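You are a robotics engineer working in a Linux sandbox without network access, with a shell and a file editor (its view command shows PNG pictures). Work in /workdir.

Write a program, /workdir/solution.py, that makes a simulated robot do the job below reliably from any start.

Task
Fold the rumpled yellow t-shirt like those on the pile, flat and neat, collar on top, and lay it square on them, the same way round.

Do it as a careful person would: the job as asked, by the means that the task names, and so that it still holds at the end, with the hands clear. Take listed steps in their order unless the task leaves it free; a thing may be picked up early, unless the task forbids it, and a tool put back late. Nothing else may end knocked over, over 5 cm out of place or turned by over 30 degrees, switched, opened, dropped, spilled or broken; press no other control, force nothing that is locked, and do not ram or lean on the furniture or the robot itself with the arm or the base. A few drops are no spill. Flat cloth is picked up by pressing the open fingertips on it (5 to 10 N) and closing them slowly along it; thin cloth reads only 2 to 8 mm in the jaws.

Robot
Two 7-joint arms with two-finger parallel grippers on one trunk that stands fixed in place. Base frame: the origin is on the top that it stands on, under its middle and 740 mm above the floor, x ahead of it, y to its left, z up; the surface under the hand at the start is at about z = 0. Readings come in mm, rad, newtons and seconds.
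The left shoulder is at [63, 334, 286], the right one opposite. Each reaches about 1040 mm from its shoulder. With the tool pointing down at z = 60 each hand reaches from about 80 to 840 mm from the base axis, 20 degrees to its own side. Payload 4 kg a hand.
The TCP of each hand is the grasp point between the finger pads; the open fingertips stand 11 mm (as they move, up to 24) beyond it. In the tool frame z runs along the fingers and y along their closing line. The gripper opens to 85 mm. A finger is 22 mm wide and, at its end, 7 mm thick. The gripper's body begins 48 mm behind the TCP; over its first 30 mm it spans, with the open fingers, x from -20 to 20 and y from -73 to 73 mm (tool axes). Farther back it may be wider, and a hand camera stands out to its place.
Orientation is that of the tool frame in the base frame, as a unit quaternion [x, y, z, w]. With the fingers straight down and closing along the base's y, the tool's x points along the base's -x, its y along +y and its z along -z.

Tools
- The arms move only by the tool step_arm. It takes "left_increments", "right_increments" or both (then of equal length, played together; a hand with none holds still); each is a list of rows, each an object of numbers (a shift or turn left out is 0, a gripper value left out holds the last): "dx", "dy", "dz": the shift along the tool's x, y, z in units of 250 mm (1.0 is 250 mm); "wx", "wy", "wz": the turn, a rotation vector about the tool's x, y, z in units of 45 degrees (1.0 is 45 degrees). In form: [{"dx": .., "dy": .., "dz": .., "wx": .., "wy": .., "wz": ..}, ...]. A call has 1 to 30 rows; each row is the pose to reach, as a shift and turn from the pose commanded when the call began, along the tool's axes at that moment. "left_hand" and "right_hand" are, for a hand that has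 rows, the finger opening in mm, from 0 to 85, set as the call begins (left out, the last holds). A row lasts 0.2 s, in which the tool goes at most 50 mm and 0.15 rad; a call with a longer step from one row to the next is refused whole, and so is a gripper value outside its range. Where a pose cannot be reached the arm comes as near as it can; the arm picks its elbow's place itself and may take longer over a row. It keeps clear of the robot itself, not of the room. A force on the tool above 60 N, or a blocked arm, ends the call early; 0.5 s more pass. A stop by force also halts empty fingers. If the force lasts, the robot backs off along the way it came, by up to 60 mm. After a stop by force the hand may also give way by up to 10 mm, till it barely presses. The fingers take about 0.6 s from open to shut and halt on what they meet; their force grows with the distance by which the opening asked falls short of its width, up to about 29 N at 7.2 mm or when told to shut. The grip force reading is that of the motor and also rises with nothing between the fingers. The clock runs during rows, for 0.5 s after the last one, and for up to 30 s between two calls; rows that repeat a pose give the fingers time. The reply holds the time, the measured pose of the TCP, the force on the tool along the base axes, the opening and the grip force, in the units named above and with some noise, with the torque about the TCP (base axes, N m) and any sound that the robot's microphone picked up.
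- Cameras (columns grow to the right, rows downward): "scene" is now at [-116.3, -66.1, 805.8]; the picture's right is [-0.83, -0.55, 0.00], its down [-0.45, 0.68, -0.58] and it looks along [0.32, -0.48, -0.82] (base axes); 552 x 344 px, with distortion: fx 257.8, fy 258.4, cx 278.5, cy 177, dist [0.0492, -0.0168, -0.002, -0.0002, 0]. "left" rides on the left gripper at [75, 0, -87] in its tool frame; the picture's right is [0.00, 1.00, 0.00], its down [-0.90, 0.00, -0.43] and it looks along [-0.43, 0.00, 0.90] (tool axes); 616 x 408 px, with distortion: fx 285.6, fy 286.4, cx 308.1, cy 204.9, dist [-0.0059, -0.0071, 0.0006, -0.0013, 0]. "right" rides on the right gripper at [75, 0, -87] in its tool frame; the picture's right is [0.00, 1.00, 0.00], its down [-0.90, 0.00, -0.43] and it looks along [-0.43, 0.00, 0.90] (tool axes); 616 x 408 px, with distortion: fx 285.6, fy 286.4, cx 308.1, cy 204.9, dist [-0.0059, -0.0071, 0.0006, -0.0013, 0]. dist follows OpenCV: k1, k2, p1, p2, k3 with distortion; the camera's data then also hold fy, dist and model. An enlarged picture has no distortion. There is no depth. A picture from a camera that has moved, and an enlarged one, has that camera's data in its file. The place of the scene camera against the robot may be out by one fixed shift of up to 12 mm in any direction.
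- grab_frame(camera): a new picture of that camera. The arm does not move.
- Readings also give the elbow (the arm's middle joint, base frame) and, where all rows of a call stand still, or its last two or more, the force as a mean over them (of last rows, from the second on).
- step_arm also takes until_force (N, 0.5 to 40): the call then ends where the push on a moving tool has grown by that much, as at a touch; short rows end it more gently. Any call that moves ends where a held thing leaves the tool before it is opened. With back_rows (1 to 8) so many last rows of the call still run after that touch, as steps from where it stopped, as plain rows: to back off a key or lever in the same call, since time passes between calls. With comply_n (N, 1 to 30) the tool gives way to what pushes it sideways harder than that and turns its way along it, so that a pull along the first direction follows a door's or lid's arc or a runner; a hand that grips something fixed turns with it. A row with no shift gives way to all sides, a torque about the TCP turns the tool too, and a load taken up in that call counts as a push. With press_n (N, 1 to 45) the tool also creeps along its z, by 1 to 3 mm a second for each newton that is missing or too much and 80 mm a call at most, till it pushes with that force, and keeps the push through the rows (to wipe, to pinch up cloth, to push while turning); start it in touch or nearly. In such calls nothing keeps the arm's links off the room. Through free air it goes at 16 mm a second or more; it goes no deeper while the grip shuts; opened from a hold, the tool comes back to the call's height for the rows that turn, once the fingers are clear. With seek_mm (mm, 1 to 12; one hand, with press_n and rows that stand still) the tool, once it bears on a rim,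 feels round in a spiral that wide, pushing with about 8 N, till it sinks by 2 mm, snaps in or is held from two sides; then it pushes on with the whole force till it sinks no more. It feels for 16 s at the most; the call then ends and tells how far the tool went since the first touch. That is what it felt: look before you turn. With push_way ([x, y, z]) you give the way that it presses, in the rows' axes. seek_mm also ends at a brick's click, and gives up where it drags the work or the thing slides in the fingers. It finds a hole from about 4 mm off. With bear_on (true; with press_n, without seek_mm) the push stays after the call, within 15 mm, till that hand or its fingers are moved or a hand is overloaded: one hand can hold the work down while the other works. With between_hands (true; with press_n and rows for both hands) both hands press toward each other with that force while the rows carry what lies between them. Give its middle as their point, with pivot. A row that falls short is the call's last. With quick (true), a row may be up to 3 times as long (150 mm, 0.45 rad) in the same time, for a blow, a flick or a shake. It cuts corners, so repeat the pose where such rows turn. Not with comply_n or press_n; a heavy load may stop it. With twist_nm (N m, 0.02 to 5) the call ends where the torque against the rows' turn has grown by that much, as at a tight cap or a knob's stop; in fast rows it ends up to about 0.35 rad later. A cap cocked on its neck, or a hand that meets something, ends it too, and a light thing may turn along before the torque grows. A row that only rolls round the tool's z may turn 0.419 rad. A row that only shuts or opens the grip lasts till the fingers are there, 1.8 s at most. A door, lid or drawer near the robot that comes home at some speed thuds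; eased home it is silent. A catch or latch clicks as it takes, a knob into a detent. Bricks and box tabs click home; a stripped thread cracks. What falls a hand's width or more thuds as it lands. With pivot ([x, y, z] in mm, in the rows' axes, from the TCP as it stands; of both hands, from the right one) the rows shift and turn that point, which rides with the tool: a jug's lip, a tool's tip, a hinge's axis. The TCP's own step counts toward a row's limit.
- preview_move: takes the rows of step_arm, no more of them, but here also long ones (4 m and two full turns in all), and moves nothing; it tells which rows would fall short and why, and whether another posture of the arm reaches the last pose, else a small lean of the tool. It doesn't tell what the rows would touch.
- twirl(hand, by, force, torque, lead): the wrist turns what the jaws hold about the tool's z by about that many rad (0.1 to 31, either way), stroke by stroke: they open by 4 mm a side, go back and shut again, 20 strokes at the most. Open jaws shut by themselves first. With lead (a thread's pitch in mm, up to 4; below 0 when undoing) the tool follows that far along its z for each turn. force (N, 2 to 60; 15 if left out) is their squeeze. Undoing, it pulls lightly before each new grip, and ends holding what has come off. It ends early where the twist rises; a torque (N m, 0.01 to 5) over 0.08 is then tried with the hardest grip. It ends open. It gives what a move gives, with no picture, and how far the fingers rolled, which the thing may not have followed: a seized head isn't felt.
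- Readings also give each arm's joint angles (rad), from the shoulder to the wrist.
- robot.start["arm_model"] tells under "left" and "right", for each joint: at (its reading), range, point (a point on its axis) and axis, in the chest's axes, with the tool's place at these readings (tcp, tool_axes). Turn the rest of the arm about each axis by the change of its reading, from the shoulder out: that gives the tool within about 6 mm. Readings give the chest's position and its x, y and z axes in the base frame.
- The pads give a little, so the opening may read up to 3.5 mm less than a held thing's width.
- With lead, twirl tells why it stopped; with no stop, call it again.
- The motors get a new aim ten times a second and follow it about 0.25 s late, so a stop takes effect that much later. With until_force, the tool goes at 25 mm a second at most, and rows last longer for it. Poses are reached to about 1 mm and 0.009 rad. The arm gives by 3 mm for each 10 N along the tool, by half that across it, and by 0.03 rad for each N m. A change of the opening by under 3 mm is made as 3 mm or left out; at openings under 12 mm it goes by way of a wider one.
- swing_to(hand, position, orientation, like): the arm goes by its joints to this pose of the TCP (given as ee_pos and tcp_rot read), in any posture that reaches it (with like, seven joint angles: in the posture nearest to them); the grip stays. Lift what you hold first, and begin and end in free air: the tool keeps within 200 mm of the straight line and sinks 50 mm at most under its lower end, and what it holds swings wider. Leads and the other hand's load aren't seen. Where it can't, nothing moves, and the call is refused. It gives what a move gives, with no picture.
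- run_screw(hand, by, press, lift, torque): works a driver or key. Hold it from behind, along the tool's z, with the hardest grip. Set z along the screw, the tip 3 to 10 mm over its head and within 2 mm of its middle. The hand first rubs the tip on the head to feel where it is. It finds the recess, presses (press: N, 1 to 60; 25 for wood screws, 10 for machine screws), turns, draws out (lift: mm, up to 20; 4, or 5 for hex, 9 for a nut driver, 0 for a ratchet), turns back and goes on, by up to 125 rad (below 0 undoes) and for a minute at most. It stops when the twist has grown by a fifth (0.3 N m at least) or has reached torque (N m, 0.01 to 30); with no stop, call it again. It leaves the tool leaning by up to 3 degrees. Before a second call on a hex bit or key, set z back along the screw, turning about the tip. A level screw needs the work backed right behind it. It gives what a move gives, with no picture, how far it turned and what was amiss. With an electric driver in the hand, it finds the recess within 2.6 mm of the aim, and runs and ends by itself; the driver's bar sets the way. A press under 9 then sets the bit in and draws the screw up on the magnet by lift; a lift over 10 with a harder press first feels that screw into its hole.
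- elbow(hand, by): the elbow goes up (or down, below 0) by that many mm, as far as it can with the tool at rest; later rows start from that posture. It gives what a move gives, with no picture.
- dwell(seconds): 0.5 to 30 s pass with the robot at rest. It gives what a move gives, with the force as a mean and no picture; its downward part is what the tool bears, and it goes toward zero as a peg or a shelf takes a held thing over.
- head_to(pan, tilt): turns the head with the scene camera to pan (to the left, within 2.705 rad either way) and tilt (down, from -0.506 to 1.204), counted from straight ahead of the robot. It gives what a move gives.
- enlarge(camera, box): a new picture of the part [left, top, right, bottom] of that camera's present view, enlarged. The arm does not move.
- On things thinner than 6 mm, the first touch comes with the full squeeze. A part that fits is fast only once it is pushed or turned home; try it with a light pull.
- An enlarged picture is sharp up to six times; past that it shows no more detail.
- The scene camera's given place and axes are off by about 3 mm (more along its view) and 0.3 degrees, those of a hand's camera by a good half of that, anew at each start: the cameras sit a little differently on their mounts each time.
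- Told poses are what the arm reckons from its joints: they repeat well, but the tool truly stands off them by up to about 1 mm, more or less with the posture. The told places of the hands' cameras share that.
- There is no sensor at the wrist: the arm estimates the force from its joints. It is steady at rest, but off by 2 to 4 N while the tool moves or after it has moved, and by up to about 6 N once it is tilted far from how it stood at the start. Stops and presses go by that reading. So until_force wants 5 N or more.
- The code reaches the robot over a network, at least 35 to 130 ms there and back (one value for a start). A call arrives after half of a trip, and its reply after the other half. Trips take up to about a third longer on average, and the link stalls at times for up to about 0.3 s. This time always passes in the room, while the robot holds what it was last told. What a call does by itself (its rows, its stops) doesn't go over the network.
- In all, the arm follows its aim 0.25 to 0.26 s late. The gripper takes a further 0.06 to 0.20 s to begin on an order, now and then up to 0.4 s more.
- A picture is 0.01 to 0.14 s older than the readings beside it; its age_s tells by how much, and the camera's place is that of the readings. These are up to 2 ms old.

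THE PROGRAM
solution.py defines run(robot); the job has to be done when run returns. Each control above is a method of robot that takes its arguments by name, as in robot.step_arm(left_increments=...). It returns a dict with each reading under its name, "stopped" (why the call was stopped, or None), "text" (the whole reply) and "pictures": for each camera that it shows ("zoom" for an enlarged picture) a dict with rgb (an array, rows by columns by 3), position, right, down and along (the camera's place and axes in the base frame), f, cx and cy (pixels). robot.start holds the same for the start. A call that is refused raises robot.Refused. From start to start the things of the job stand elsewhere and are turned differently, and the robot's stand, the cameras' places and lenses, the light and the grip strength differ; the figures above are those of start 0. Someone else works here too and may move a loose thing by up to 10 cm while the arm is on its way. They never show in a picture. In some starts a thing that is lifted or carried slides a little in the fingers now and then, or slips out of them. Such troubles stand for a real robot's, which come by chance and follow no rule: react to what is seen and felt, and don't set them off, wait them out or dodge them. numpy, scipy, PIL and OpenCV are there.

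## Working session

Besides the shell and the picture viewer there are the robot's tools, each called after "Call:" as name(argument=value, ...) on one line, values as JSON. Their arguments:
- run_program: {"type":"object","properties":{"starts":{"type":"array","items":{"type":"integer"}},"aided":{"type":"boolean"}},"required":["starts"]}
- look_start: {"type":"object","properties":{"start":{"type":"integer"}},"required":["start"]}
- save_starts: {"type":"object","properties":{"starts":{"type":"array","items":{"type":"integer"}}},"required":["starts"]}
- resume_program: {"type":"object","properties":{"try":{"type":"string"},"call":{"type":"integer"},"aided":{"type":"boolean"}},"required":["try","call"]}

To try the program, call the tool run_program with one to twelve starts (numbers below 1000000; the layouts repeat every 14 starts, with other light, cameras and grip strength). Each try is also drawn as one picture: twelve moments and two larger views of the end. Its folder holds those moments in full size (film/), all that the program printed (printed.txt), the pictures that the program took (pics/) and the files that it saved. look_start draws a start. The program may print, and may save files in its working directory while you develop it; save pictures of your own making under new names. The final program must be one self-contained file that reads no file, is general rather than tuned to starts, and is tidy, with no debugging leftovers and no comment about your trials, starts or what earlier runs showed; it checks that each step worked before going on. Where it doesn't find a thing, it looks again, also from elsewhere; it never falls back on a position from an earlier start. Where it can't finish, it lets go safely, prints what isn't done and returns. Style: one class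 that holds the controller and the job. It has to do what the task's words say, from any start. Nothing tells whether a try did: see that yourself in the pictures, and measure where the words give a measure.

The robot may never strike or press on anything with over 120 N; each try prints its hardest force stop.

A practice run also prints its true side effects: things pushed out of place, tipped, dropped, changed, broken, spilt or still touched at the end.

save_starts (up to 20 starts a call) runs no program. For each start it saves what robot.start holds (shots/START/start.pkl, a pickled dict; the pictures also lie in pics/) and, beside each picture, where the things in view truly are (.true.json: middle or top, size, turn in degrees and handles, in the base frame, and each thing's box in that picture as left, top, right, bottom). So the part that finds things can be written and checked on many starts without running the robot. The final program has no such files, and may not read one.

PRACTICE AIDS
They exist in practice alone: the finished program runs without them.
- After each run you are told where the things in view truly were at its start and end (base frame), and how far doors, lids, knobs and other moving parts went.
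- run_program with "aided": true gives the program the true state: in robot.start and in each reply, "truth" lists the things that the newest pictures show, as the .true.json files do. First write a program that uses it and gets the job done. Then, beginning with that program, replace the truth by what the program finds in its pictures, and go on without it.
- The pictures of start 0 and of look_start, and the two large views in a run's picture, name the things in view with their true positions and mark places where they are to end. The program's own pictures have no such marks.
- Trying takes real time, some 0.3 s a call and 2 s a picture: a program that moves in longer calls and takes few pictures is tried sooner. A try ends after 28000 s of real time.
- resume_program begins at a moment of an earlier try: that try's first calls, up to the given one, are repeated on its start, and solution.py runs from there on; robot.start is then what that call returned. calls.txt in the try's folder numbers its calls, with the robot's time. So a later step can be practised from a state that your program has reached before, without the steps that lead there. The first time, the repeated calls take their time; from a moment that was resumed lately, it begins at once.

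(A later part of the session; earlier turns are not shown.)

```bash
cd /workdir; sed -n 720,1200p dev/core.py
```

```text
                    best = score, (left, right)
        return best

    def lies_flat(self, shirt):
        """The shirt's frame if it lies spread out in full, else None."""
        frame, off = self.fit(shirt, self.pattern())
        pattern = self.pattern()
        panel = (abs(pattern[:, 0]) < 100) | (pattern[:, 1] < 200)
        return frame if abs(off[panel]).max() < 18 and abs(off).max() < 32 else None

    def spread_out(self):
        """Lifts and lays the shirt until it lies flat, face down, on the working place."""
        held = None
        for _ in range(14):
            shirt = self.find_shirt()
            frame, face_up = self.lies_flat(shirt), shirt.ink > 300
            if (frame is not None and not face_up and abs(wrap(frame[2] - self.work[2])) < 0.25
                    and norm(frame[:2] - self.work[:2]) < 70):
                return shirt, frame
            tips = self.tips(shirt)
            likeness, hem = self.find_hem(shirt, tips)
            if likeness > 0.75:
                wanted = hem[::-1] if face_up else hem
                plan = self.plan_lift(*wanted)
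                turning = plan.cost > 0.6 * FEASIBLE
                if turning:
                    plan = self.plan_lift(*wanted[::-1])
            else:
                plan, turning = self.choose_pair(shirt, tips, held), False
            if plan is None or plan.cost > FEASIBLE:
                self.draw_out(shirt)
                held = None
                continue
            if not self.pinch(plan, 38):
                self.let_go()
                continue
            self.carry_out(plan, 3, -1)
            span = self.tauten()
            if turning:
                self.lay_down(span, 430, [0.0, 0.15, np.pi - 0.15, np.pi], True)
            elif 255 < span < 315:
                self.finish_lay(self.plan_lay(self.hem_tracks({h: self.here(h) for h in HANDS}, self.work, span)),
                                to_table(self.work, (0, 220)))
            else:
                self.lay_down(span, 330 if span > 430 else 420, np.pi / 2 + np.linspace(-1.2, 1.2, 9))
            held = self.released
        raise Trouble("the shirt would not lie flat")

    def choose_pair(self, shirt, tips, held):
        """Plans the next lift of a shirt whose hem does not show: by its ends, or else by a fresh tip."""
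        pairs = []
        for a, b in itertools.combinations(tips, 2):
            span = norm(a.point - b.point)
            if held is None:
                merit = span / 4 if span > 300 else -np.inf
            else:
                across = unit(bearing(held[0] - held[1]) + np.pi / 2)
                old, fresh = sorted((a, b), key=lambda tip: abs((tip.point - held[0]) @ across))
                merit = abs((fresh.point - held[0]) @ across) / 4 - abs(span - 340) / 12 if span > 220 else -np.inf
                merit += 25 * (norm(held - old.point).min() < 60)
            if merit > -np.inf:
                pairs.append((merit - 80 * (a.fill + b.fill) + 8 * self.random.random(), a, b))
        plans = [(merit, self.plan_lift(*order)) for merit, a, b in sorted(pairs, key=lambda pair: -pair[0])[:4]
                 for order in ((a, b), (b, a))]
        plans = [(plan.cost / 4 - merit, plan) for merit, plan in plans if plan.cost < FEASIBLE]
        return min(plans, key=lambda option: option[0])[1] if plans else None

    # -------------------------------------------------------------------- folding

    def plan_either_way(self, tracks, tilt=0.0):
        """Plans a visit of two tracks, giving each to the hand that suits it."""
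        return min((self.plan_visit(dict(zip(HANDS, order)), tilt) for order in (tracks, tracks[::-1])),
                   key=lambda plan: plan.cost)

    @staticmethod
    def side_tracks(frame, side, grips, edges):
        """Arcs that carry the grips (u, v) over, so that the folded side's edge runs through edges (u)."""
        tracks = []
        for (u, v), edge in zip(grips, edges):
            crease = edge - side * 5
            arm = abs(u - crease)
            arc = [(arm, TOUCH_Z), (0.8 * arm, 26 + 0.45 * arm), (0.1 * arm, 26 + 0.8 * arm),
                   (-0.6 * arm, 34 + 0.45 * arm), (8 - arm, 35)]
            tracks.append([(*to_table(frame, (crease + side * out, v)), z, frame[2] + side * np.pi / 2) for out, z in arc])
        return tracks

    def half_tracks(self, frame, grips, top):
        """Tracks that carry the hem's corners (u, v) up the back, leaving the pile's length below top (v)."""
        crease = top - self.pile.size[1] - 10
        tracks = []
        for u, v in grips:
            arm = crease - v
            arc = [(v, TOUCH_Z), (crease - 10, TOUCH_Z + 0.9 * arm), (crease + arm - 25, 80), (crease + arm, 48)]
            tracks.append([(*to_table(frame, (u, along)), z, frame[2] + np.pi) for along, z in arc])
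        return tracks

    def choose_work_place(self):
        """Picks where the shirt is spread out: on bare table, with every fold in easy reach."""
        blurred = cv2.GaussianBlur(np.minimum(self.floor_cost, 60), (0, 0), 65)
        self.work_middle = self.cells.reshape(-1, 2)[np.argmin(blurred)]
        pattern, half = self.pattern(), self.pile.size[0] / 2
        weights = np.where(pattern[:, 1] > 345, 0.3, 1.0)
        hems = self.cells[::10, ::10][self.floor_cost[::10, ::10] < 5]
        places = []
        for angle in np.linspace(-0.6, 0.6, 7):
            points = hems[:, None] + to_table(np.array([0, 0, angle]), pattern)
            costs = np.minimum(sample(self.floor_cost, points), 200) @ weights / weights.sum()
            costs += 0.3 * (norm(points.mean(1) - self.work_middle) / 100) ** 2
            for _ in range(4):
                best = np.argmin(costs)
                places.append((costs[best], np.array([*hems[best], angle])))
                costs = costs + 1e3 * (norm(hems - hems[best]) < 35)
        rated = []
        for floor, frame in sorted(places, key=lambda place: place[0])[:12]:
            moves = [self.side_tracks(frame, s, [(s * 142, 18), (s * 222, 318)], [s * half] * 2) for s in (1, -1)]
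            moves.append(self.half_tracks(frame, [(half - 16, 14), (16 - half, 14)], LENGTH))
            moves.append([[(*to_table(frame, (s * 144, v)), z, frame[2] + s * np.pi / 2) for v, z in ((14, 30), (450, 430))]
                          for s in (1, -1)])
            cost = sum(min(self.plan(dict(zip(HANDS, order)), {0: 0.0}).cost for order in (tracks, tracks[::-1]))
                       for tracks in moves)
            rated.append((cost + 10 * floor, frame))
        self.work = min(rated, key=lambda place: place[0])[1]

    @staticmethod
    def extreme(local, way):
        """The point of an outline that lies farthest that way."""
        reach = local @ way / norm(np.asarray(way, float))
        return local[reach > reach.max() - 2].mean(0)

    @staticmethod
    def edge(local, side, low, high):
        """Where the outline runs on one side (u), between two values of v."""
        band = local[(local[:, 1] > low) & (local[:, 1] < high) & (side * local[:, 0] > 0), 0]
        if not len(band):
            raise Trouble("the shirt has lost its shape")
        return np.median(band)

    def fold(self, plan, opening, what):
        if plan.cost > 2 * FEASIBLE:
            raise Trouble(f"{what} is out of reach")
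        if not self.pinch(plan, opening):
            raise Trouble(f"{what} was not caught")
        self.carry_out(plan, 3, -4, 32)
        self.release(plan)

    def fold_sides(self, shirt, frame):
        """Folds both sides, with their sleeves, onto the back; returns the strip and its frame."""
        half = self.pile.size[0] / 2
        for side in (1, -1):
            local = to_frame(frame, shirt.outline)
            hem = self.extreme(local[local[:, 1] < 100], (side, -1)) + [-side * 15, 17]
            sleeve = self.extreme(local[local[:, 1] > 200], (side, 0.3)) - [side * 17, 5]
            edges = [side * half] * 2
            if side < 0:
                edges = [(self.edge(local, 1, *band) - 3 * half) / 2 for band in ((20, 90), (280, 360))]
            self.fold(self.plan_either_way(self.side_tracks(frame, side, [hem, sleeve], edges)), 26, "the side")
            pattern = self.pattern(half, half if side < 0 else 1000)
            self.shirt_at = to_table(frame, pattern).mean(0)
            shirt = self.find_shirt(8)
            frame, off = self.fit(shirt, pattern, frame)
            if abs(off).max() > 35:
                raise Trouble("a side fold did not hold")
        return shirt, frame

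    def fold_in_half(self, strip, frame):
        """Folds the hem up over the back; returns the packet, still face down, and its frame."""
        local = to_frame(frame, strip.outline)
        hem = np.median(local[(local[:, 1] < 60) & (abs(local[:, 0]) < 80), 1])
        grips = [(self.edge(local, side, hem + 15, hem + 70) - side * 17, hem + 14) for side in (1, -1)]
        self.fold(self.plan_either_way(self.half_tracks(frame, grips, local[:, 1].max()), 0.1), 38, "the hem")
        self.shirt_at = to_table(frame, (0, LENGTH - self.pile.size[1] / 2))
        return self.check_packet(frame[2])

    def check_packet(self, toward):
        packet = self.find_shirt(16, 400)
        frame, size = self.packet_frame(packet, toward)
        if abs(size - self.pile.size).max() > 40 or packet.squareness < 0.8:
            raise Trouble("the folded shirt is not neat")
        return packet, frame

    # ------------------------------------------------------------------- stacking

    def tow(self, frame, corner, reach=102):
        """Track on which a packet, pulled by one corner of its folded end, trails onto the pile.

        corner is that corner's direction from the collar's, and reach the grip's distance from
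        the packet's middle. Returns the track and a cost for its bends and for what it crosses.
        """
        trail = 198
        first = frame[2] + corner
        last = first + wrap(self.pile.frame[2] + corner - first)
        start = frame[:2] + (reach - trail) * unit(first)
        end = self.pile.frame[:2] + (reach + 8 - trail) * unit(last)
        t, pull = np.linspace(0, 1, 11)[:, None], norm(end - start)
        weights = np.hstack([2 * t ** 3 - 3 * t ** 2 + 1, t ** 3 - 2 * t ** 2 + t, 3 * t ** 2 - 2 * t ** 3, t ** 3 - t ** 2])
        slopes = np.hstack([6 * t ** 2 - 6 * t, 3 * t ** 2 - 4 * t + 1, 6 * t - 6 * t ** 2, 3 * t ** 2 - 2 * t])
        anchors = np.array([start, pull * unit(first), end, pull * unit(last)])
        heading = first + np.unwrap(wrap(bearing(slopes @ anchors) - first))
        grip = weights @ anchors + trail * unit(heading)
        steering = abs(wrap(bearing(np.diff(grip, axis=0)) - (heading[1:] + heading[:-1]) / 2))
        left = norm(grip - grip[-1])
        z = np.minimum(45 + 0.4 * norm(grip - grip[0]), self.pile.top + np.minimum(36 + 0.7 * left, 76))
        z[0] = TOUCH_Z
        crossed = np.maximum(60 - sample(self.room, grip - reach * unit(heading)), 0).mean()
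        return np.c_[grip, z, heading], 150 * (steering ** 2).mean() + 30 * steering.max() ** 2 + crossed / 4 + pull / 100

    def turn_over(self, packet, frame):
        """Hangs the packet from its folded end and lays it down face up, lined up with the pile."""
        local, (width, length) = to_frame(frame, packet.outline), self.pile.size
        starts = []
        for side in (1, -1):
            u = self.edge(local, side, local[:, 1].min() + 20, local[:, 1].min() + 70) - side * 16
            starts.append((*to_table(frame, (u, local[abs(local[:, 0] - u) < 10, 1].min() + 17)), TOUCH_Z, frame[2] + np.pi))
        starts = dict(zip(HANDS, starts))
        grasp, span = np.add(*starts.values())[:2] / 2, norm(np.subtract(*starts.values())[:2])
        angle = np.pi / 2 + wrap(bearing(np.subtract(*starts.values())) - np.pi / 2)
        slant = np.pi - np.arctan2(width, length)
        outline = np.array(list(itertools.product((-1, 0, 1), repeat=2))) * self.pile.size / 2
        places = []
        for turn in np.linspace(-1.5, 1.5, 16):
            collar = angle + np.pi / 2 + turn
            if abs(wrap(collar - self.pile.frame[2])) < 1.0:
                for middle in self.cells[::15, ::15][self.floor_cost[::15, ::15] < 1]:
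                    place = np.array([*middle, collar])
                    floor = sample(self.floor_cost, to_table(place, outline)).mean()
                    if floor < 8:
                        places.append((floor + min(self.tow(place, s * slant)[1] for s in (1, -1)), place, turn))
        best, tried = None, []
        for cost, place, turn in sorted(places, key=lambda option: option[0]):
            if len(tried) < 24 and all(norm((place - other) * [1, 1, 200]) > 55 for other in tried):
                tried.append(place)
                end, back = to_table(place, (0, 20 - length / 2)), unit(place[2])
                stations = [(*(grasp + out * unit(angle - np.pi / 2)), z, angle, span) for out, z in ((15, 80), (125, 290))]
                stations += [(*(end + out * back), z, angle + turn, span)
                             for out, z in ((265, 300), (235, 245), (190, 215), (15, 55), (0, 42))]
                plan = self.plan_visit(self.pair_tracks(starts, stations), 0.12)
                if best is None or cost + plan.cost / 3 < best[0]:
                    best = cost + plan.cost / 3, plan, place
        if best is None:
            raise Trouble("there is no room to turn the shirt over")
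        self.fold(best[1], 44, "the folded end")
        self.shirt_at = best[2][:2]
        packet, frame = self.check_packet(best[2][2])
        if packet.emblem is None:
            raise Trouble("the folded shirt does not lie face up")
        return packet, frame

    def stack(self, packet, frame):
        """Tows the packet by a corner onto the pile."""
        local, options = to_frame(frame, packet.outline), []
        for side, h in itertools.product((1, -1), HANDS):
            corner = self.extreme(local, (side, -1))
            track, cost = self.tow(frame, np.arctan2(*corner), norm(corner) - 22)
            plan = self.plan_visit({h: track}, tall=self.pile.top + 10)
            options.append((cost + plan.cost / 3, plan))
        self.fold(min(options, key=lambda option: option[0])[1], 50, "the corner")
        self.shirt_at = self.pile.frame[:2]

    def do_job(self):
        self.withdraw()
        self.survey()
        self.choose_work_place()
        for attempt in range(3):
            try:
                strip = self.fold_sides(*self.spread_out())
                packet = self.turn_over(*self.fold_in_half(*strip))
                self.locate_pile(self.pile.frame[:2])
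                self.stack(*packet)
                self.look_at(self.pile.frame[:2], 400)
                return
            except Trouble as trouble:
                print(trouble)
                self.let_go()


def run(robot):
    ShirtFolder(robot).do_job()
```

```bash
cd /workdir; cat dev/off.py; echo ------; cat dev/t1.py; echo ------; cat dev/viz.py; echo -----; cat dev/base.py | head -150; cat dev/mk.sh dev/last.sh; ls runs
```

```text
import sys,pickle,time; sys.path.insert(0,'/workdir/dev')
from viz import *
import core
from core import *
np.set_printoptions(precision=2,suppress=True,linewidth=200)
class Fake:
    def __init__(s,n): s.start=pickle.load(open(f'/workdir/shots/{n%14}/start.pkl','rb'))
    def dwell(s,**k): return s.start
def setup(s,talk=False):
    f=ShirtFolder(Fake(s))
    pic=load(sorted(glob.glob(f'/workdir/runs/009_start{s}/pics/*_scene.png'))[-1])
    th=f.yellow_things(pic,30)
    if talk: print(s,[(np.round(t.middle),int(t.area),round(float(t.squareness),2),t.ink) for t in th])
    pile=max(th,key=lambda t:t.ink); heap=min(th,key=lambda t:t.ink)
    fr,size=f.packet_frame(pile,bearing(np.array(pile.box[0])-pile.emblem))
    tr=json.load(open(f'/workdir/shots/{s}/pics/000_scene.true.json'))['things']
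    fr[:2]=[o for o in tr if o['name'].startswith('folded')][0]['centre'][:2]
    f.pile=SimpleNamespace(frame=fr,size=np.array([189.,229]),top=42)
    if talk: print(fr,size)
    f.map_table(pic,heap); f.shirt_at=heap.middle
    return f,heap,pic
def up(v,x0=-150,x1=990,y0=-800,y1=860):
    i=lambda a,o:int((a-o)/2)
    return np.ascontiguousarray(v[i(y0,-1000):i(y1,-1000),i(x0,-250):i(x1,-250)].transpose(1,0,2)[::-1,::-1])
def px(p): return tuple(int(round(a)) for a in (np.asarray(p)[:2]-ORIGIN)/CELL)
------
import sys; sys.path.insert(0,'dev')
from off import *
ims=[]
for s in (0,4,11,2,5,7):
    f,heap,pic=setup(s)
    t=time.time(); f.choose_work_place(); print(s,'work',f.work,f.work_middle,round(time.time()-t,1))
    v=f.overhead(pic,0)[0].astype(np.uint8).copy()
    cv2.drawContours(v,cv2.findContours((f.room>0).astype(np.uint8),cv2.RETR_LIST,1)[0],-1,(255,0,0),2)
    fr=f.work; half=94.5
    cv2.polylines(v,[np.array([px(p) for p in to_table(fr,f.pattern())])],True,(255,255,0),2)
    for sd in (1,-1):
        p=f.plan_either_way(f.side_tracks(fr,sd,[(sd*142,18),(sd*222,318)],[sd*half]*2)); print('  side',sd,round(p.cost,1),{h:q[p.marks[3]] for h,q in p.poses.items()})
    p=f.plan_either_way(f.half_tracks(fr,[(half-16,14),(16-half,14)],LENGTH),0.1); print('  half',round(p.cost,1),{h:q[p.marks[3]] for h,q in p.poses.items()})
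    def fold(plan,o,what):
        print('  ',what,round(plan.cost,1),{h:q[plan.marks[-4]] for h,q in plan.poses.items()})
        for q in plan.poses.values(): cv2.polylines(v,[np.array([px(p) for p in q[plan.marks[3]:plan.marks[-4]+1]])],False,(0,255,255),2)
    f.fold=fold
    def packet(fr):
        o=np.array([(u,w) for u in np.arange(-94,95,2.) for w in (-114,114)]+[(u,w) for w in np.arange(-114,115,2.) for u in (-94,94)])
        for p in to_table(fr,o): cv2.circle(v,px(p),1,(255,255,255))
        return SimpleNamespace(outline=to_table(fr,o),emblem=1),fr
    f.check_packet=lambda toward: packet(np.array([*f.shirt_at,toward]))
    t=time.time(); pk=f.turn_over(*packet(np.array([*to_table(fr,(0,315)),fr[2]]))); print('  at',pk[1],round(time.time()-t,1))
    f.stack(*pk)
    f.pinch=lambda plan,o: (fold(plan,o,'draw'),True)[1]; f.carry_out=f.release=lambda *a:None
    t=time.time(); f.draw_out(heap); print(time.time()-t)
    ims.append(up(v))
sheet([cv2.resize(i,None,fx=0.6,fy=0.6,interpolation=cv2.INTER_AREA) for i in ims],3,'v/s.png')
------
import json, sys, glob, os, numpy as np, cv2
def load(p):
    p=p[:-4] if p.endswith('.png') else p
    c=json.load(open(p+'.json')); c['rgb']=cv2.imread(p+'.png')[:,:,::-1].copy()
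    return c
def project(c,P):
    R=np.array([c['right'],c['down'],c['along']],float)
    q=(np.asarray(P,float)-np.array(c['position']))@R.T
    z=np.maximum(q[...,2],1e-3)
    x,y=q[...,0]/z,q[...,1]/z
    k1,k2,p1,p2,k3=c.get('dist',[0]*5)
    r2=np.minimum(x*x+y*y,2.5); g=1+k1*r2+k2*r2*r2+k3*r2**3
    xd=x*g+2*p1*x*y+p2*(r2+2*x*x); yd=y*g+p1*(r2+2*y*y)+2*p2*x*y
    return np.stack([c['f']*xd+c['cx'],c.get('fy',c['f'])*yd+c['cy']],-1)
def ortho(c,x0,x1,y0,y1,z=5,res=1.0,grid=True):
    xs=np.arange(x1,x0,-res); ys=np.arange(y1,y0,-res)
    X,Y=np.meshgrid(xs,ys,indexing='ij')
    uv=project(c,np.stack([X,Y,np.full_like(X,z)],-1)).astype(np.float32)
    im=cv2.remap(c['rgb'],uv[...,0],uv[...,1],cv2.INTER_CUBIC)
    if grid:
        for x in range(int(np.ceil(x0/100))*100,int(x1),100):
            r=int((x1-x)/res); im[r:r+1,::4]=255; cv2.putText(im,str(x),(2,r-2),0,0.4,(255,255,255))
        for y in range(int(np.ceil(y0/100))*100,int(y1),100):
            r=int((y1-y)/res); im[::4,r:r+1]=255; cv2.putText(im,str(y),(r+2,10),0,0.4,(255,255,255))
    return im
def sheet(ims,cols,out,labels=None):
    h=max(i.shape[0] for i in ims); w=max(i.shape[1] for i in ims)
    S=np.zeros((h*((len(ims)+cols-1)//cols),w*cols,3),np.uint8)
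    for k,i in enumerate(ims):
        r,c=divmod(k,cols); S[r*h:r*h+i.shape[0],c*w:c*w+i.shape[1]]=i
        if labels: cv2.putText(S,labels[k],(c*w+4,r*h+h-6),0,0.5,(0,255,255),1)
    cv2.imwrite(out,S[:,:,::-1])
if __name__=='__main__':
    fs=sorted(f for d in sys.argv[3:] for f in glob.glob(d))
    sc=float(sys.argv[2])
    sheet([cv2.resize(cv2.imread(f)[:,:,::-1],None,fx=sc,fy=sc,interpolation=cv2.INTER_AREA) for f in fs],int(sys.argv[1]),'/workdir/v/s.png',[f.replace('runs/','').replace('pics/','')[:-4] for f in fs])
-----
import time
import numpy as np
import cv2
from scipy.spatial.transform import Rotation as Rot
LOG = open("log.txt", "w")
def print(*a):
    LOG.write(" ".join(str(x) for x in a) + "\n"); LOG.flush()

HANDS = ("left", "right")
SHOULDER = {"left": np.array([60, 330, 286.0]), "right": np.array([60, -330, 286.0])}
UPPER, FORE, TOOL = 420.8, 314.3, 309.5
DOWN = Rot.from_quat([0, 1, 0, 0])


def unit(a):
    return np.array([np.cos(a), np.sin(a)])


def wrap(a, period=2 * np.pi):
    return (a + period / 2) % period - period / 2


def rotation(q):
    """q = x, y, z, yaw, lean x, lean y; the fingers lean toward the lean vector."""
    return Rot.from_rotvec([q[5], -q[4], 0]) * Rot.from_rotvec([0, 0, q[3]]) * DOWN


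def axis(lean):
    t = np.hypot(*lean)
    return np.array([*(np.asarray(lean) * np.sinc(t / np.pi)), -np.cos(t)])


def strain(h, p, lean):
    """How far (mm) the pose lies outside the comfortable range of the arm."""
    a = axis(lean)
    w = np.asarray(p[:3]) - TOOL * a - SHOULDER[h]
    d, r = np.linalg.norm(w), np.hypot(*w[:2])
    e = np.arctan2(w[2], r) - np.arccos(np.clip((d * d + FORE ** 2 - UPPER ** 2) / (2 * FORE * d), -1, 1))
    fore = np.array([*(w[:2] / r * np.cos(e)), np.sin(e)])
    return max(253 - d, d - 715, 300 * (np.arccos(np.clip(fore @ a, -1, 1)) - 1.92), 170 - r)


def azimuth(h, p):
    return np.arctan2(p[1] - SHOULDER[h][1], p[0] - SHOULDER[h][0])


def reachable(h, q, way=None):
    """The pose, leaned along `way` (else toward or from the shoulder) just enough to be in reach."""
    q = np.array(q, float)
    way = unit(azimuth(h, q)) if way is None else way
    tries = [q[4:] + s * t * way for t in np.arange(0, 1.3, 0.01) for s in (1, -1)]
    best = None
    for lean in tries:
        s = strain(h, q, lean)
        if best is None or s < best[0]:
            best = (s, lean)
        if s <= 0:
            break
    q[4:] = best[1]
    return q


class Base:
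    def __init__(self, robot):
        self.robot = robot
        self.r = robot.start
        self.cmd = {}
        if "time" not in self.r:
            self.r = robot.dwell(seconds=0.5)
        self.sync()

    def sync(self, hands=HANDS):
        for h in hands:
            rot = Rot.from_quat(self.r[h + "_tcp_rot"])
            a = rot.apply([0, 0, 1])
            lean = a[:2] / np.sinc(np.arccos(np.clip(-a[2], -1, 1)) / np.pi)
            yaw = (Rot.from_rotvec([lean[1], -lean[0], 0]).inv() * rot * DOWN.inv()).as_rotvec()[2]
            near = self.cmd[h][3] if h in self.cmd else azimuth(h, self.pos(h)) + np.pi + self.r[h + "_joint angles"][6] * (-1 if h == "left" else 1)
            self.cmd[h] = np.array([*self.pos(h), near + wrap(yaw - near), *lean])

    def pos(self, h):
        return np.array(self.r[h + "_ee_pos"], float)

    def log(self, tag=""):
        r = self.r
        print(f"[{r['time']:.1f}] {tag}", *(f"| {h[0]} p={np.round(r[h+'_ee_pos']).astype(int).tolist()} F={r[h+'_ft_force']} w={r[h+'_width']} g={r[h+'_gripper_force']}" for h in HANDS), r["stopped"] or "")
        print("     joints", r["left_joint angles"], r["right_joint angles"])
        if r.get("truth"):
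            t = r["truth"]; t = t["things"] if isinstance(t, dict) else t
            print("     pile", [(o["centre"], o["yaw"]) for o in t if o["name"].startswith("folded")])
            try:
                o = self.truth()
                print("     truth", np.array(o["own_corners"], int).tolist(), np.array(o["neck"], int).tolist(), o["lies_open"], o["top_z"])
            except StopIteration:
                pass

    def truth(self, name="yellow t-shirt"):
        t = self.r["truth"]
        t = t["things"] if isinstance(t, dict) else t
        return next(o for o in t if o["name"] == name)

    def play(self, paths, grips=None, **kw):
        n = len(next(iter(paths.values())))
        for i in range(0, n, 30):
            args = dict(kw)
            for h, path in paths.items():
                back = rotation(self.cmd[h]).inv()
                args[h + "_increments"] = [dict(zip(("dx", "dy", "dz", "wx", "wy", "wz"), map(float, (
                    *back.apply(q[:3] - self.cmd[h][:3]) / 250, *(back * rotation(q)).as_rotvec() / (np.pi / 4))))) for q in path[i:i + 30]]
                if grips and h in grips:
                    args[h + "_hand"] = float(grips[h])
            self.r = self.robot.step_arm(**args)
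            note = [l for l in self.r["text"].split("\n") if not l.startswith(("left_", "right_", "time", "chest", "head", "left joints", "right joints", "stops so far"))]
            if note:
                print("   note:", note)
                if "meet" in str(note) or "blocked" in str(note):
                    raise SystemExit
            for h, path in paths.items():
                self.cmd[h] = path[i:i + 30][-1].copy()
                if self.r["stopped"] or note or "press_n" in kw:
                    self.sync([h])
            if self.r["stopped"]:
                break
        return self.r

    def move(self, goals, step=45.0, grips=None, hold=0, fast=False, **kw):
        """goals: hand -> pose or list of poses; a short pose keeps the rest."""
        turn = 0.14
        if fast:
            step, turn, kw["quick"] = 130, 0.4, True
        goals = {h: g if np.ndim(g[0]) else [g] for h, g in goals.items()}
        paths = {h: [] for h in goals}
        at = {h: self.cmd[h] for h in goals}
        for k in range(len(next(iter(goals.values())))):
            to = {h: np.array([*g[k], *at[h][len(g[k]):]], float) for h, g in goals.items()}
            n = int(max(max(np.linalg.norm((to[h] - at[h])[:3]) / step, np.linalg.norm((to[h] - at[h])[3:]) / turn) for h in goals)) + 1
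            while True:
                seg = {h: [at[h]] + [reachable(h, at[h] + (to[h] - at[h]) * i / n) for i in range(1, n + 1)] for h in goals}
                if n > 80 or all(np.linalg.norm(np.diff(s, axis=0)[:, 3:], axis=1).max() < turn * 1.05 for s in seg.values()):
                    break
                n += 1
            for h in goals:
                paths[h] += seg[h][1:]
                at[h] = seg[h][-1]
        for h in goals:
            paths[h] += [paths[h][-1]] * hold
        return self.play(paths, grips, **kw)

    def swing(self, h, q):
        s = 1 if h == "right" else -1
#!/bin/bash
cat /workdir/dev/base.py - > /workdir/solution.py
#!/bin/bash
# usage: last.sh n x0 x1 y0 y1 z res
cd /workdir; date; d=$(ls -d runs/* | tail -1); echo $d; tail -1 $d/calls.txt; cut -c1-330 $d/log.txt
python3 - $d "$@" <<'PY'
import sys; sys.path.insert(0,'dev')
from viz import *
fs=sorted(glob.glob(sys.argv[1]+'/pics/*.png'))
n,x0,x1,y0,y1,z,res=map(float,sys.argv[2:9])
sheet([ortho(load(f),x0,x1,y0,y1,z=z,res=res) for f in fs[-int(n):]],min(3,int(n)),'v/s.png')
PY
002_start1
003_start0
004_start0
004_start2
004_start4
004_start8
005_start8
006_start8
007_start8
008_start8
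009_start0
009_start11
009_start2
009_start4
009_start5
009_start7
010_start8
011_start8
012_start8
013_start8
014_start8
015_start8
016_start8
017_start8
018_start8
```

```bash
cd /workdir; rm -f v/s.png; time python3 dev/t1.py; cat runs/017_start8/log.txt | cut -c1-250 | head -60
```

```text
0 work [ 90.  -40.    0.4] [294.   4.] 7.6
  side 1 7.0 {'left': array([296.45, 288.31,  28.  ,   3.54,  -0.13,  -0.05]), 'right': array([51.28, 97.8 , 28.  ,  3.54, -0.13, -0.05])}
  side -1 9.4 {'left': array([ 469.35, -120.64,   28.  ,    0.4 ,    0.19,    0.08]), 'right': array([ 161.88, -163.78,   28.  ,    3.54,   -0.26,   -0.11])}
  half 88.4 {'left': array([ 133.46, -106.85,   28.  ,    1.97,   -0.07,    0.43]), 'right': array([72.33, 37.76, 28.  ,  5.11,  0.36, -0.61])}
   the folded end 75.9 {'left': array([ 432.38, -238.84,   42.  ,    0.47,    0.  ,   -0.45]), 'right': array([ 293.35, -309.6 ,   42.  ,    3.61,    0.  ,    0.45])}
  at [ 320.   -190.      2.04] 7.4
   the corner 4.3 {'right': array([ 772.16, -582.84,   78.  ,    3.89,    0.15,   -0.15])}
   draw 4.0 {'right': array([140.  , 140.  ,  34.  ,   2.58,   0.  ,   0.  ])}
1.638885736465454
4 work [70.   0.  -0.4] [250.   2.] 9.0
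  side 1 51.4 {'left': array([141.88, 123.78,  28.  ,   2.74,  -0.13,   0.05]), 'right': array([449.35,  80.64,  28.  ,   5.88,   0.45,  -0.19])}
  side -1 12.1 {'left': array([  31.28, -137.8 ,   28.  ,    2.74,   -0.19,    0.08]), 'right': array([ 276.45, -328.31,   28.  ,    2.74,   -0.13,    0.05])}
  half 85.5 {'left': array([ 52.33, -77.76,  28.  ,   1.17,   0.34,   0.54]), 'right': array([113.46,  66.85,  28.  ,   4.31,  -0.1 ,  -0.49])}
   the folded end 34.2 {'left': array([235.17, -83.76,  42.  ,   3.01,  -0.3 ,   0.  ]), 'right': array([ 80.47, -63.66,  42.  ,   3.01,   0.  ,   0.  ])}
  at [170.    20.     1.44] 12.2
   the corner 3.4 {'right': array([ 672.75, -582.3 ,   78.  ,    3.89,    0.  ,    0.  ])}
   draw 5.2 {'right': array([170.  , 170.  ,  34.  ,   5.41,   0.  ,   0.  ])}
1.6755316257476807
11 work [ 170.  -160.     0.6] [346.  -2.] 9.4
  side 1 5.8 {'left': array([307.11, 202.78,  28.  ,   3.74,  -0.06,  -0.04]), 'right': array([104.68, -32.64,  28.  ,   3.74,   0.  ,  -0.  ])}
  side -1 10.6 {'left': array([ 557.81, -163.67,   28.  ,    0.6 ,    0.17,    0.12]), 'right': array([ 265.04, -267.03,   28.  ,    3.74,   -0.12,   -0.08])}
  half 16.6 {'left': array([137.23, -87.31,  28.  ,   2.17,   0.12,  -0.  ]), 'right': array([ 225.88, -216.88,   28.  ,    2.17,   -0.31,    0.63])}
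   the folded end 19.3 {'left': array([ 529.84, -305.54,   42.  ,    0.67,    0.  ,   -0.45]), 'right': array([ 407.64, -402.51,   42.  ,    0.67,    0.  ,    0.15])}
  at [ 410.   -280.      2.24] 6.7
   the corner 10.8 {'right': array([ 869.58, -684.16,   78.  ,    3.86,    0.6 ,   -0.15])}
   draw 3.4 {'right': array([170.  , 170.  ,  34.  ,   2.88,   0.  ,   0.  ])}
1.1955325603485107
2 work [210.    0.    0.6] [392. 126.] 8.7
  side 1 4.7 {'left': array([347.11, 362.78,  28.  ,   0.6 ,   0.  ,  -0.  ]), 'right': array([144.68, 127.36,  28.  ,   3.74,   0.  ,  -0.  ])}
  side -1 11.9 {'left': array([597.81,  -3.67,  28.  ,   3.74,   0.  ,   0.  ]), 'right': array([ 305.04, -107.03,   28.  ,    3.74,   -0.23,   -0.16])}
  half 21.9 {'left': array([177.23,  72.69,  28.  ,   2.17,   0.08,   0.06]), 'right': array([265.88, -56.88,  28.  ,   2.17,   0.08,   0.06])}
   the folded end 19.4 {'left': array([297.23, 212.44,  42.  ,   1.87,  -0.15,  -0.15]), 'right': array([343.33,  63.41,  42.  ,   1.87,   0.  ,   0.3 ])}
  at [230.   110.     3.44] 10.5
   the corner 7.9 {'left': array([784.55, 769.27,  78.  ,   2.3 ,   0.45,   0.15])}
   draw 3.5 {'left': array([560.  , 260.  ,  34.  ,   2.54,   0.  ,   0.  ])}
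1.4534976482391357
5 work [210.  240.   -0.6] [396. 124.] 10.1
  side 1 18.3 {'left': array([597.81, 243.67,  28.  ,   2.54,  -0.  ,   0.  ]), 'right': array([305.04, 347.03,  28.  ,   2.54,  -0.17,   0.12])}
  side -1 18.3 {'left': array([144.68, 112.64,  28.  ,   2.54,  -0.12,   0.08]), 'right': array([ 347.11, -122.78,   28.  ,    5.68,    0.29,   -0.2 ])}
  half 12.5 {'left': array([265.88, 296.88,  28.  ,   4.11,  -0.15,  -0.4 ]), 'right': array([177.23, 167.31,  28.  ,   4.11,   0.2 ,   0.12])}
   the folded end 17.4 {'left': array([297.23, 212.44,  42.  ,   5.01,  -0.15,  -0.15]), 'right': array([343.33,  63.41,  42.  ,   5.01,   0.  ,   0.3 ])}
  at [230.   110.     3.44] 10.6
   the corner 7.9 {'left': array([782.22, 771.84,  78.  ,   2.32,   0.45,   0.15])}
   draw 3.5 {'left': array([560.  , 260.  ,  34.  ,   1.99,   0.  ,   0.  ])}
0.8385007381439209
7 work [210.    0.    0.6] [394. 136.] 7.4
  side 1 4.1 {'left': array([347.11, 362.78,  28.  ,   3.74,  -0.06,  -0.04]), 'right': array([144.68, 127.36,  28.  ,   3.74,   0.  ,  -0.  ])}
  side -1 13.1 {'left': array([597.81,  -3.67,  28.  ,   3.74,   0.  ,   0.  ]), 'right': array([ 305.04, -107.03,   28.  ,    3.74,   -0.29,   -0.2 ])}
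  half 23.7 {'left': array([265.88, -56.88,  28.  ,   2.17,   0.16,  -0.06]), 'right': array([177.23,  72.69,  28.  ,   5.31,   0.32,  -0.29])}
   the folded end 26.0 {'left': array([245.54, 223.76,  42.  ,   2.07,  -0.3 ,  -0.3 ]), 'right': array([320.33,  86.85,  42.  ,   2.07,   0.  ,   0.3 ])}
  at [200.   110.     3.64] 7.4
   the corner 6.7 {'left': array([734.91, 768.87,  78.  ,   2.29,   0.3 ,   0.15])}
   draw 3.5 {'left': array([530.  , 290.  ,  34.  ,   2.73,   0.  ,   0.  ])}
0.867790699005127
[187.1] start | l p=[329, 199, 347] F=[0.2, -0.5, 0.1] w=39.6 g=0.2 | r p=[380, -80, 376] F=[1.4, 1.4, -0.3] w=85.1 g=0.0 
     joints [0.609, -0.024, 0.161, 1.756, 0.002, 1.419, -0.003] [-1.367, -0.262, -1.817, 1.548, -0.138, 1.309, -0.469]
     pile []
     truth [[196, -98, 2], [356, 11, 3], [280, -74, 11], [271, -62, 1]] [238, 16, 2] 0.32 39.0
   like [0.58, 0.42, 0.0, 1.89, 0.0, 0.83, 0.84]
[192.7] swung | l p=[329, 199, 347] F=[0.4, -0.6, 0.1] w=39.6 g=0.0 | r p=[398, -108, 148] F=[0.0, 1.4, -0.4] w=85.1 g=0.1 
     joints [0.609, -0.024, 0.161, 1.756, 0.002, 1.417, -0.003] [0.552, 0.422, -0.031, 1.89, 0.014, 0.829, 0.826]
     pile []
     truth [[196, -98, 2], [356, 11, 3], [280, -74, 11], [271, -62, 1]] [238, 16, 2] 0.32 39.0
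[196.8] shut | l p=[329, 199, 347] F=[0.3, -0.6, 0.1] w=39.6 g=0.0 | r p=[398, -107, 32] F=[-0.9, 1.9, 8.0] w=7.1 g=25.8 
     joints [0.609, -0.024, 0.161, 1.756, 0.002, 1.417, -0.003] [0.546, 0.658, -0.04, 1.997, 0.035, 0.485, 0.812]
     pile []
     truth [[208, -101, 2], [366, 10, 3], [291, -75, 11], [280, -61, 1]] [249, 16, 2] 0.31 40.0
[201.3] mid | l p=[329, 199, 347] F=[0.4, -0.5, 0.1] w=39.6 g=0.1 | r p=[520, -321, 109] F=[1.4, 0.6, -1.0] w=6.9 g=26.0 
     joints [0.609, -0.024, 0.159, 1.756, 0.002, 1.417, -0.003] [0.133, 0.585, 0.164, 1.756, -0.113, 0.806, 0.749]
     pile [(None, None), (None, None)]
     truth [[376, -213, 2], [564, -224, 4], [458, -237, 12], [459, -220, 1]] [482, -145, 2] 0.28 116.0
[203.7] on | l p=[329, 199, 347] F=[0.4, -0.6, 0.1] w=39.6 g=0.1 | r p=[679, -491, 120] F=[0.3, 1.7, -0.9] w=6.9 g=25.7 
     joints [0.609, -0.024, 0.159, 1.756, 0.002, 1.417, -0.003] [-0.199, 0.948, 0.134, 0.953, -0.11, 1.246, 1.031]
     pile [(None, None), (None, None)]
     truth [[503, -405, 2], [660, -351, 39], [584, -398, 52], [587, -385, 23]] [606, -327, 26] 0.27 127.0
[206.0] end | l p=[329, 199, 347] F=[0.3, -0.6, 0.2] w=39.6 g=0.2 | r p=[762, -582, 80] F=[-0.3, 1.5, 1.1] w=6.9 g=25.6 
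     joints [0.609, -0.024, 0.159, 1.756, 0.002, 1.417, -0.003] [-0.314, 1.201, 0.133, 0.532, -0.126, 1.274, 1.075]
     pile [(None, None), (None, None)]
     truth [[539, -487, 14], [740, -433, 54], [663, -489, 54], [656, -462, 47]] [690, -397, 43] 0.32 88.0
[211.3] look | l p=[329, 199, 347] F=[0.4, -0.7, 0.1] w=39.6 g=0.1 | r p=[669, -469, 331] F=[0.7, 1.4, 0.1] w=84.9 g=0.1 
     joints [0.609, -0.024, 0.159, 1.756, 0.002, 1.417, -0.003] [-0.14, 0.836, 0.33, 0.513, -0.243, 1.791, 0.075]
     pile [(None, None), (None, None)]
     truth [[539, -489, 12], [740, -433, 53], [663, -489, 53], [656, -462, 47]] [691, -397, 43] 0.33 78.0
real	2m15.879s
user	3m51.152s
sys	0m0.567s
```

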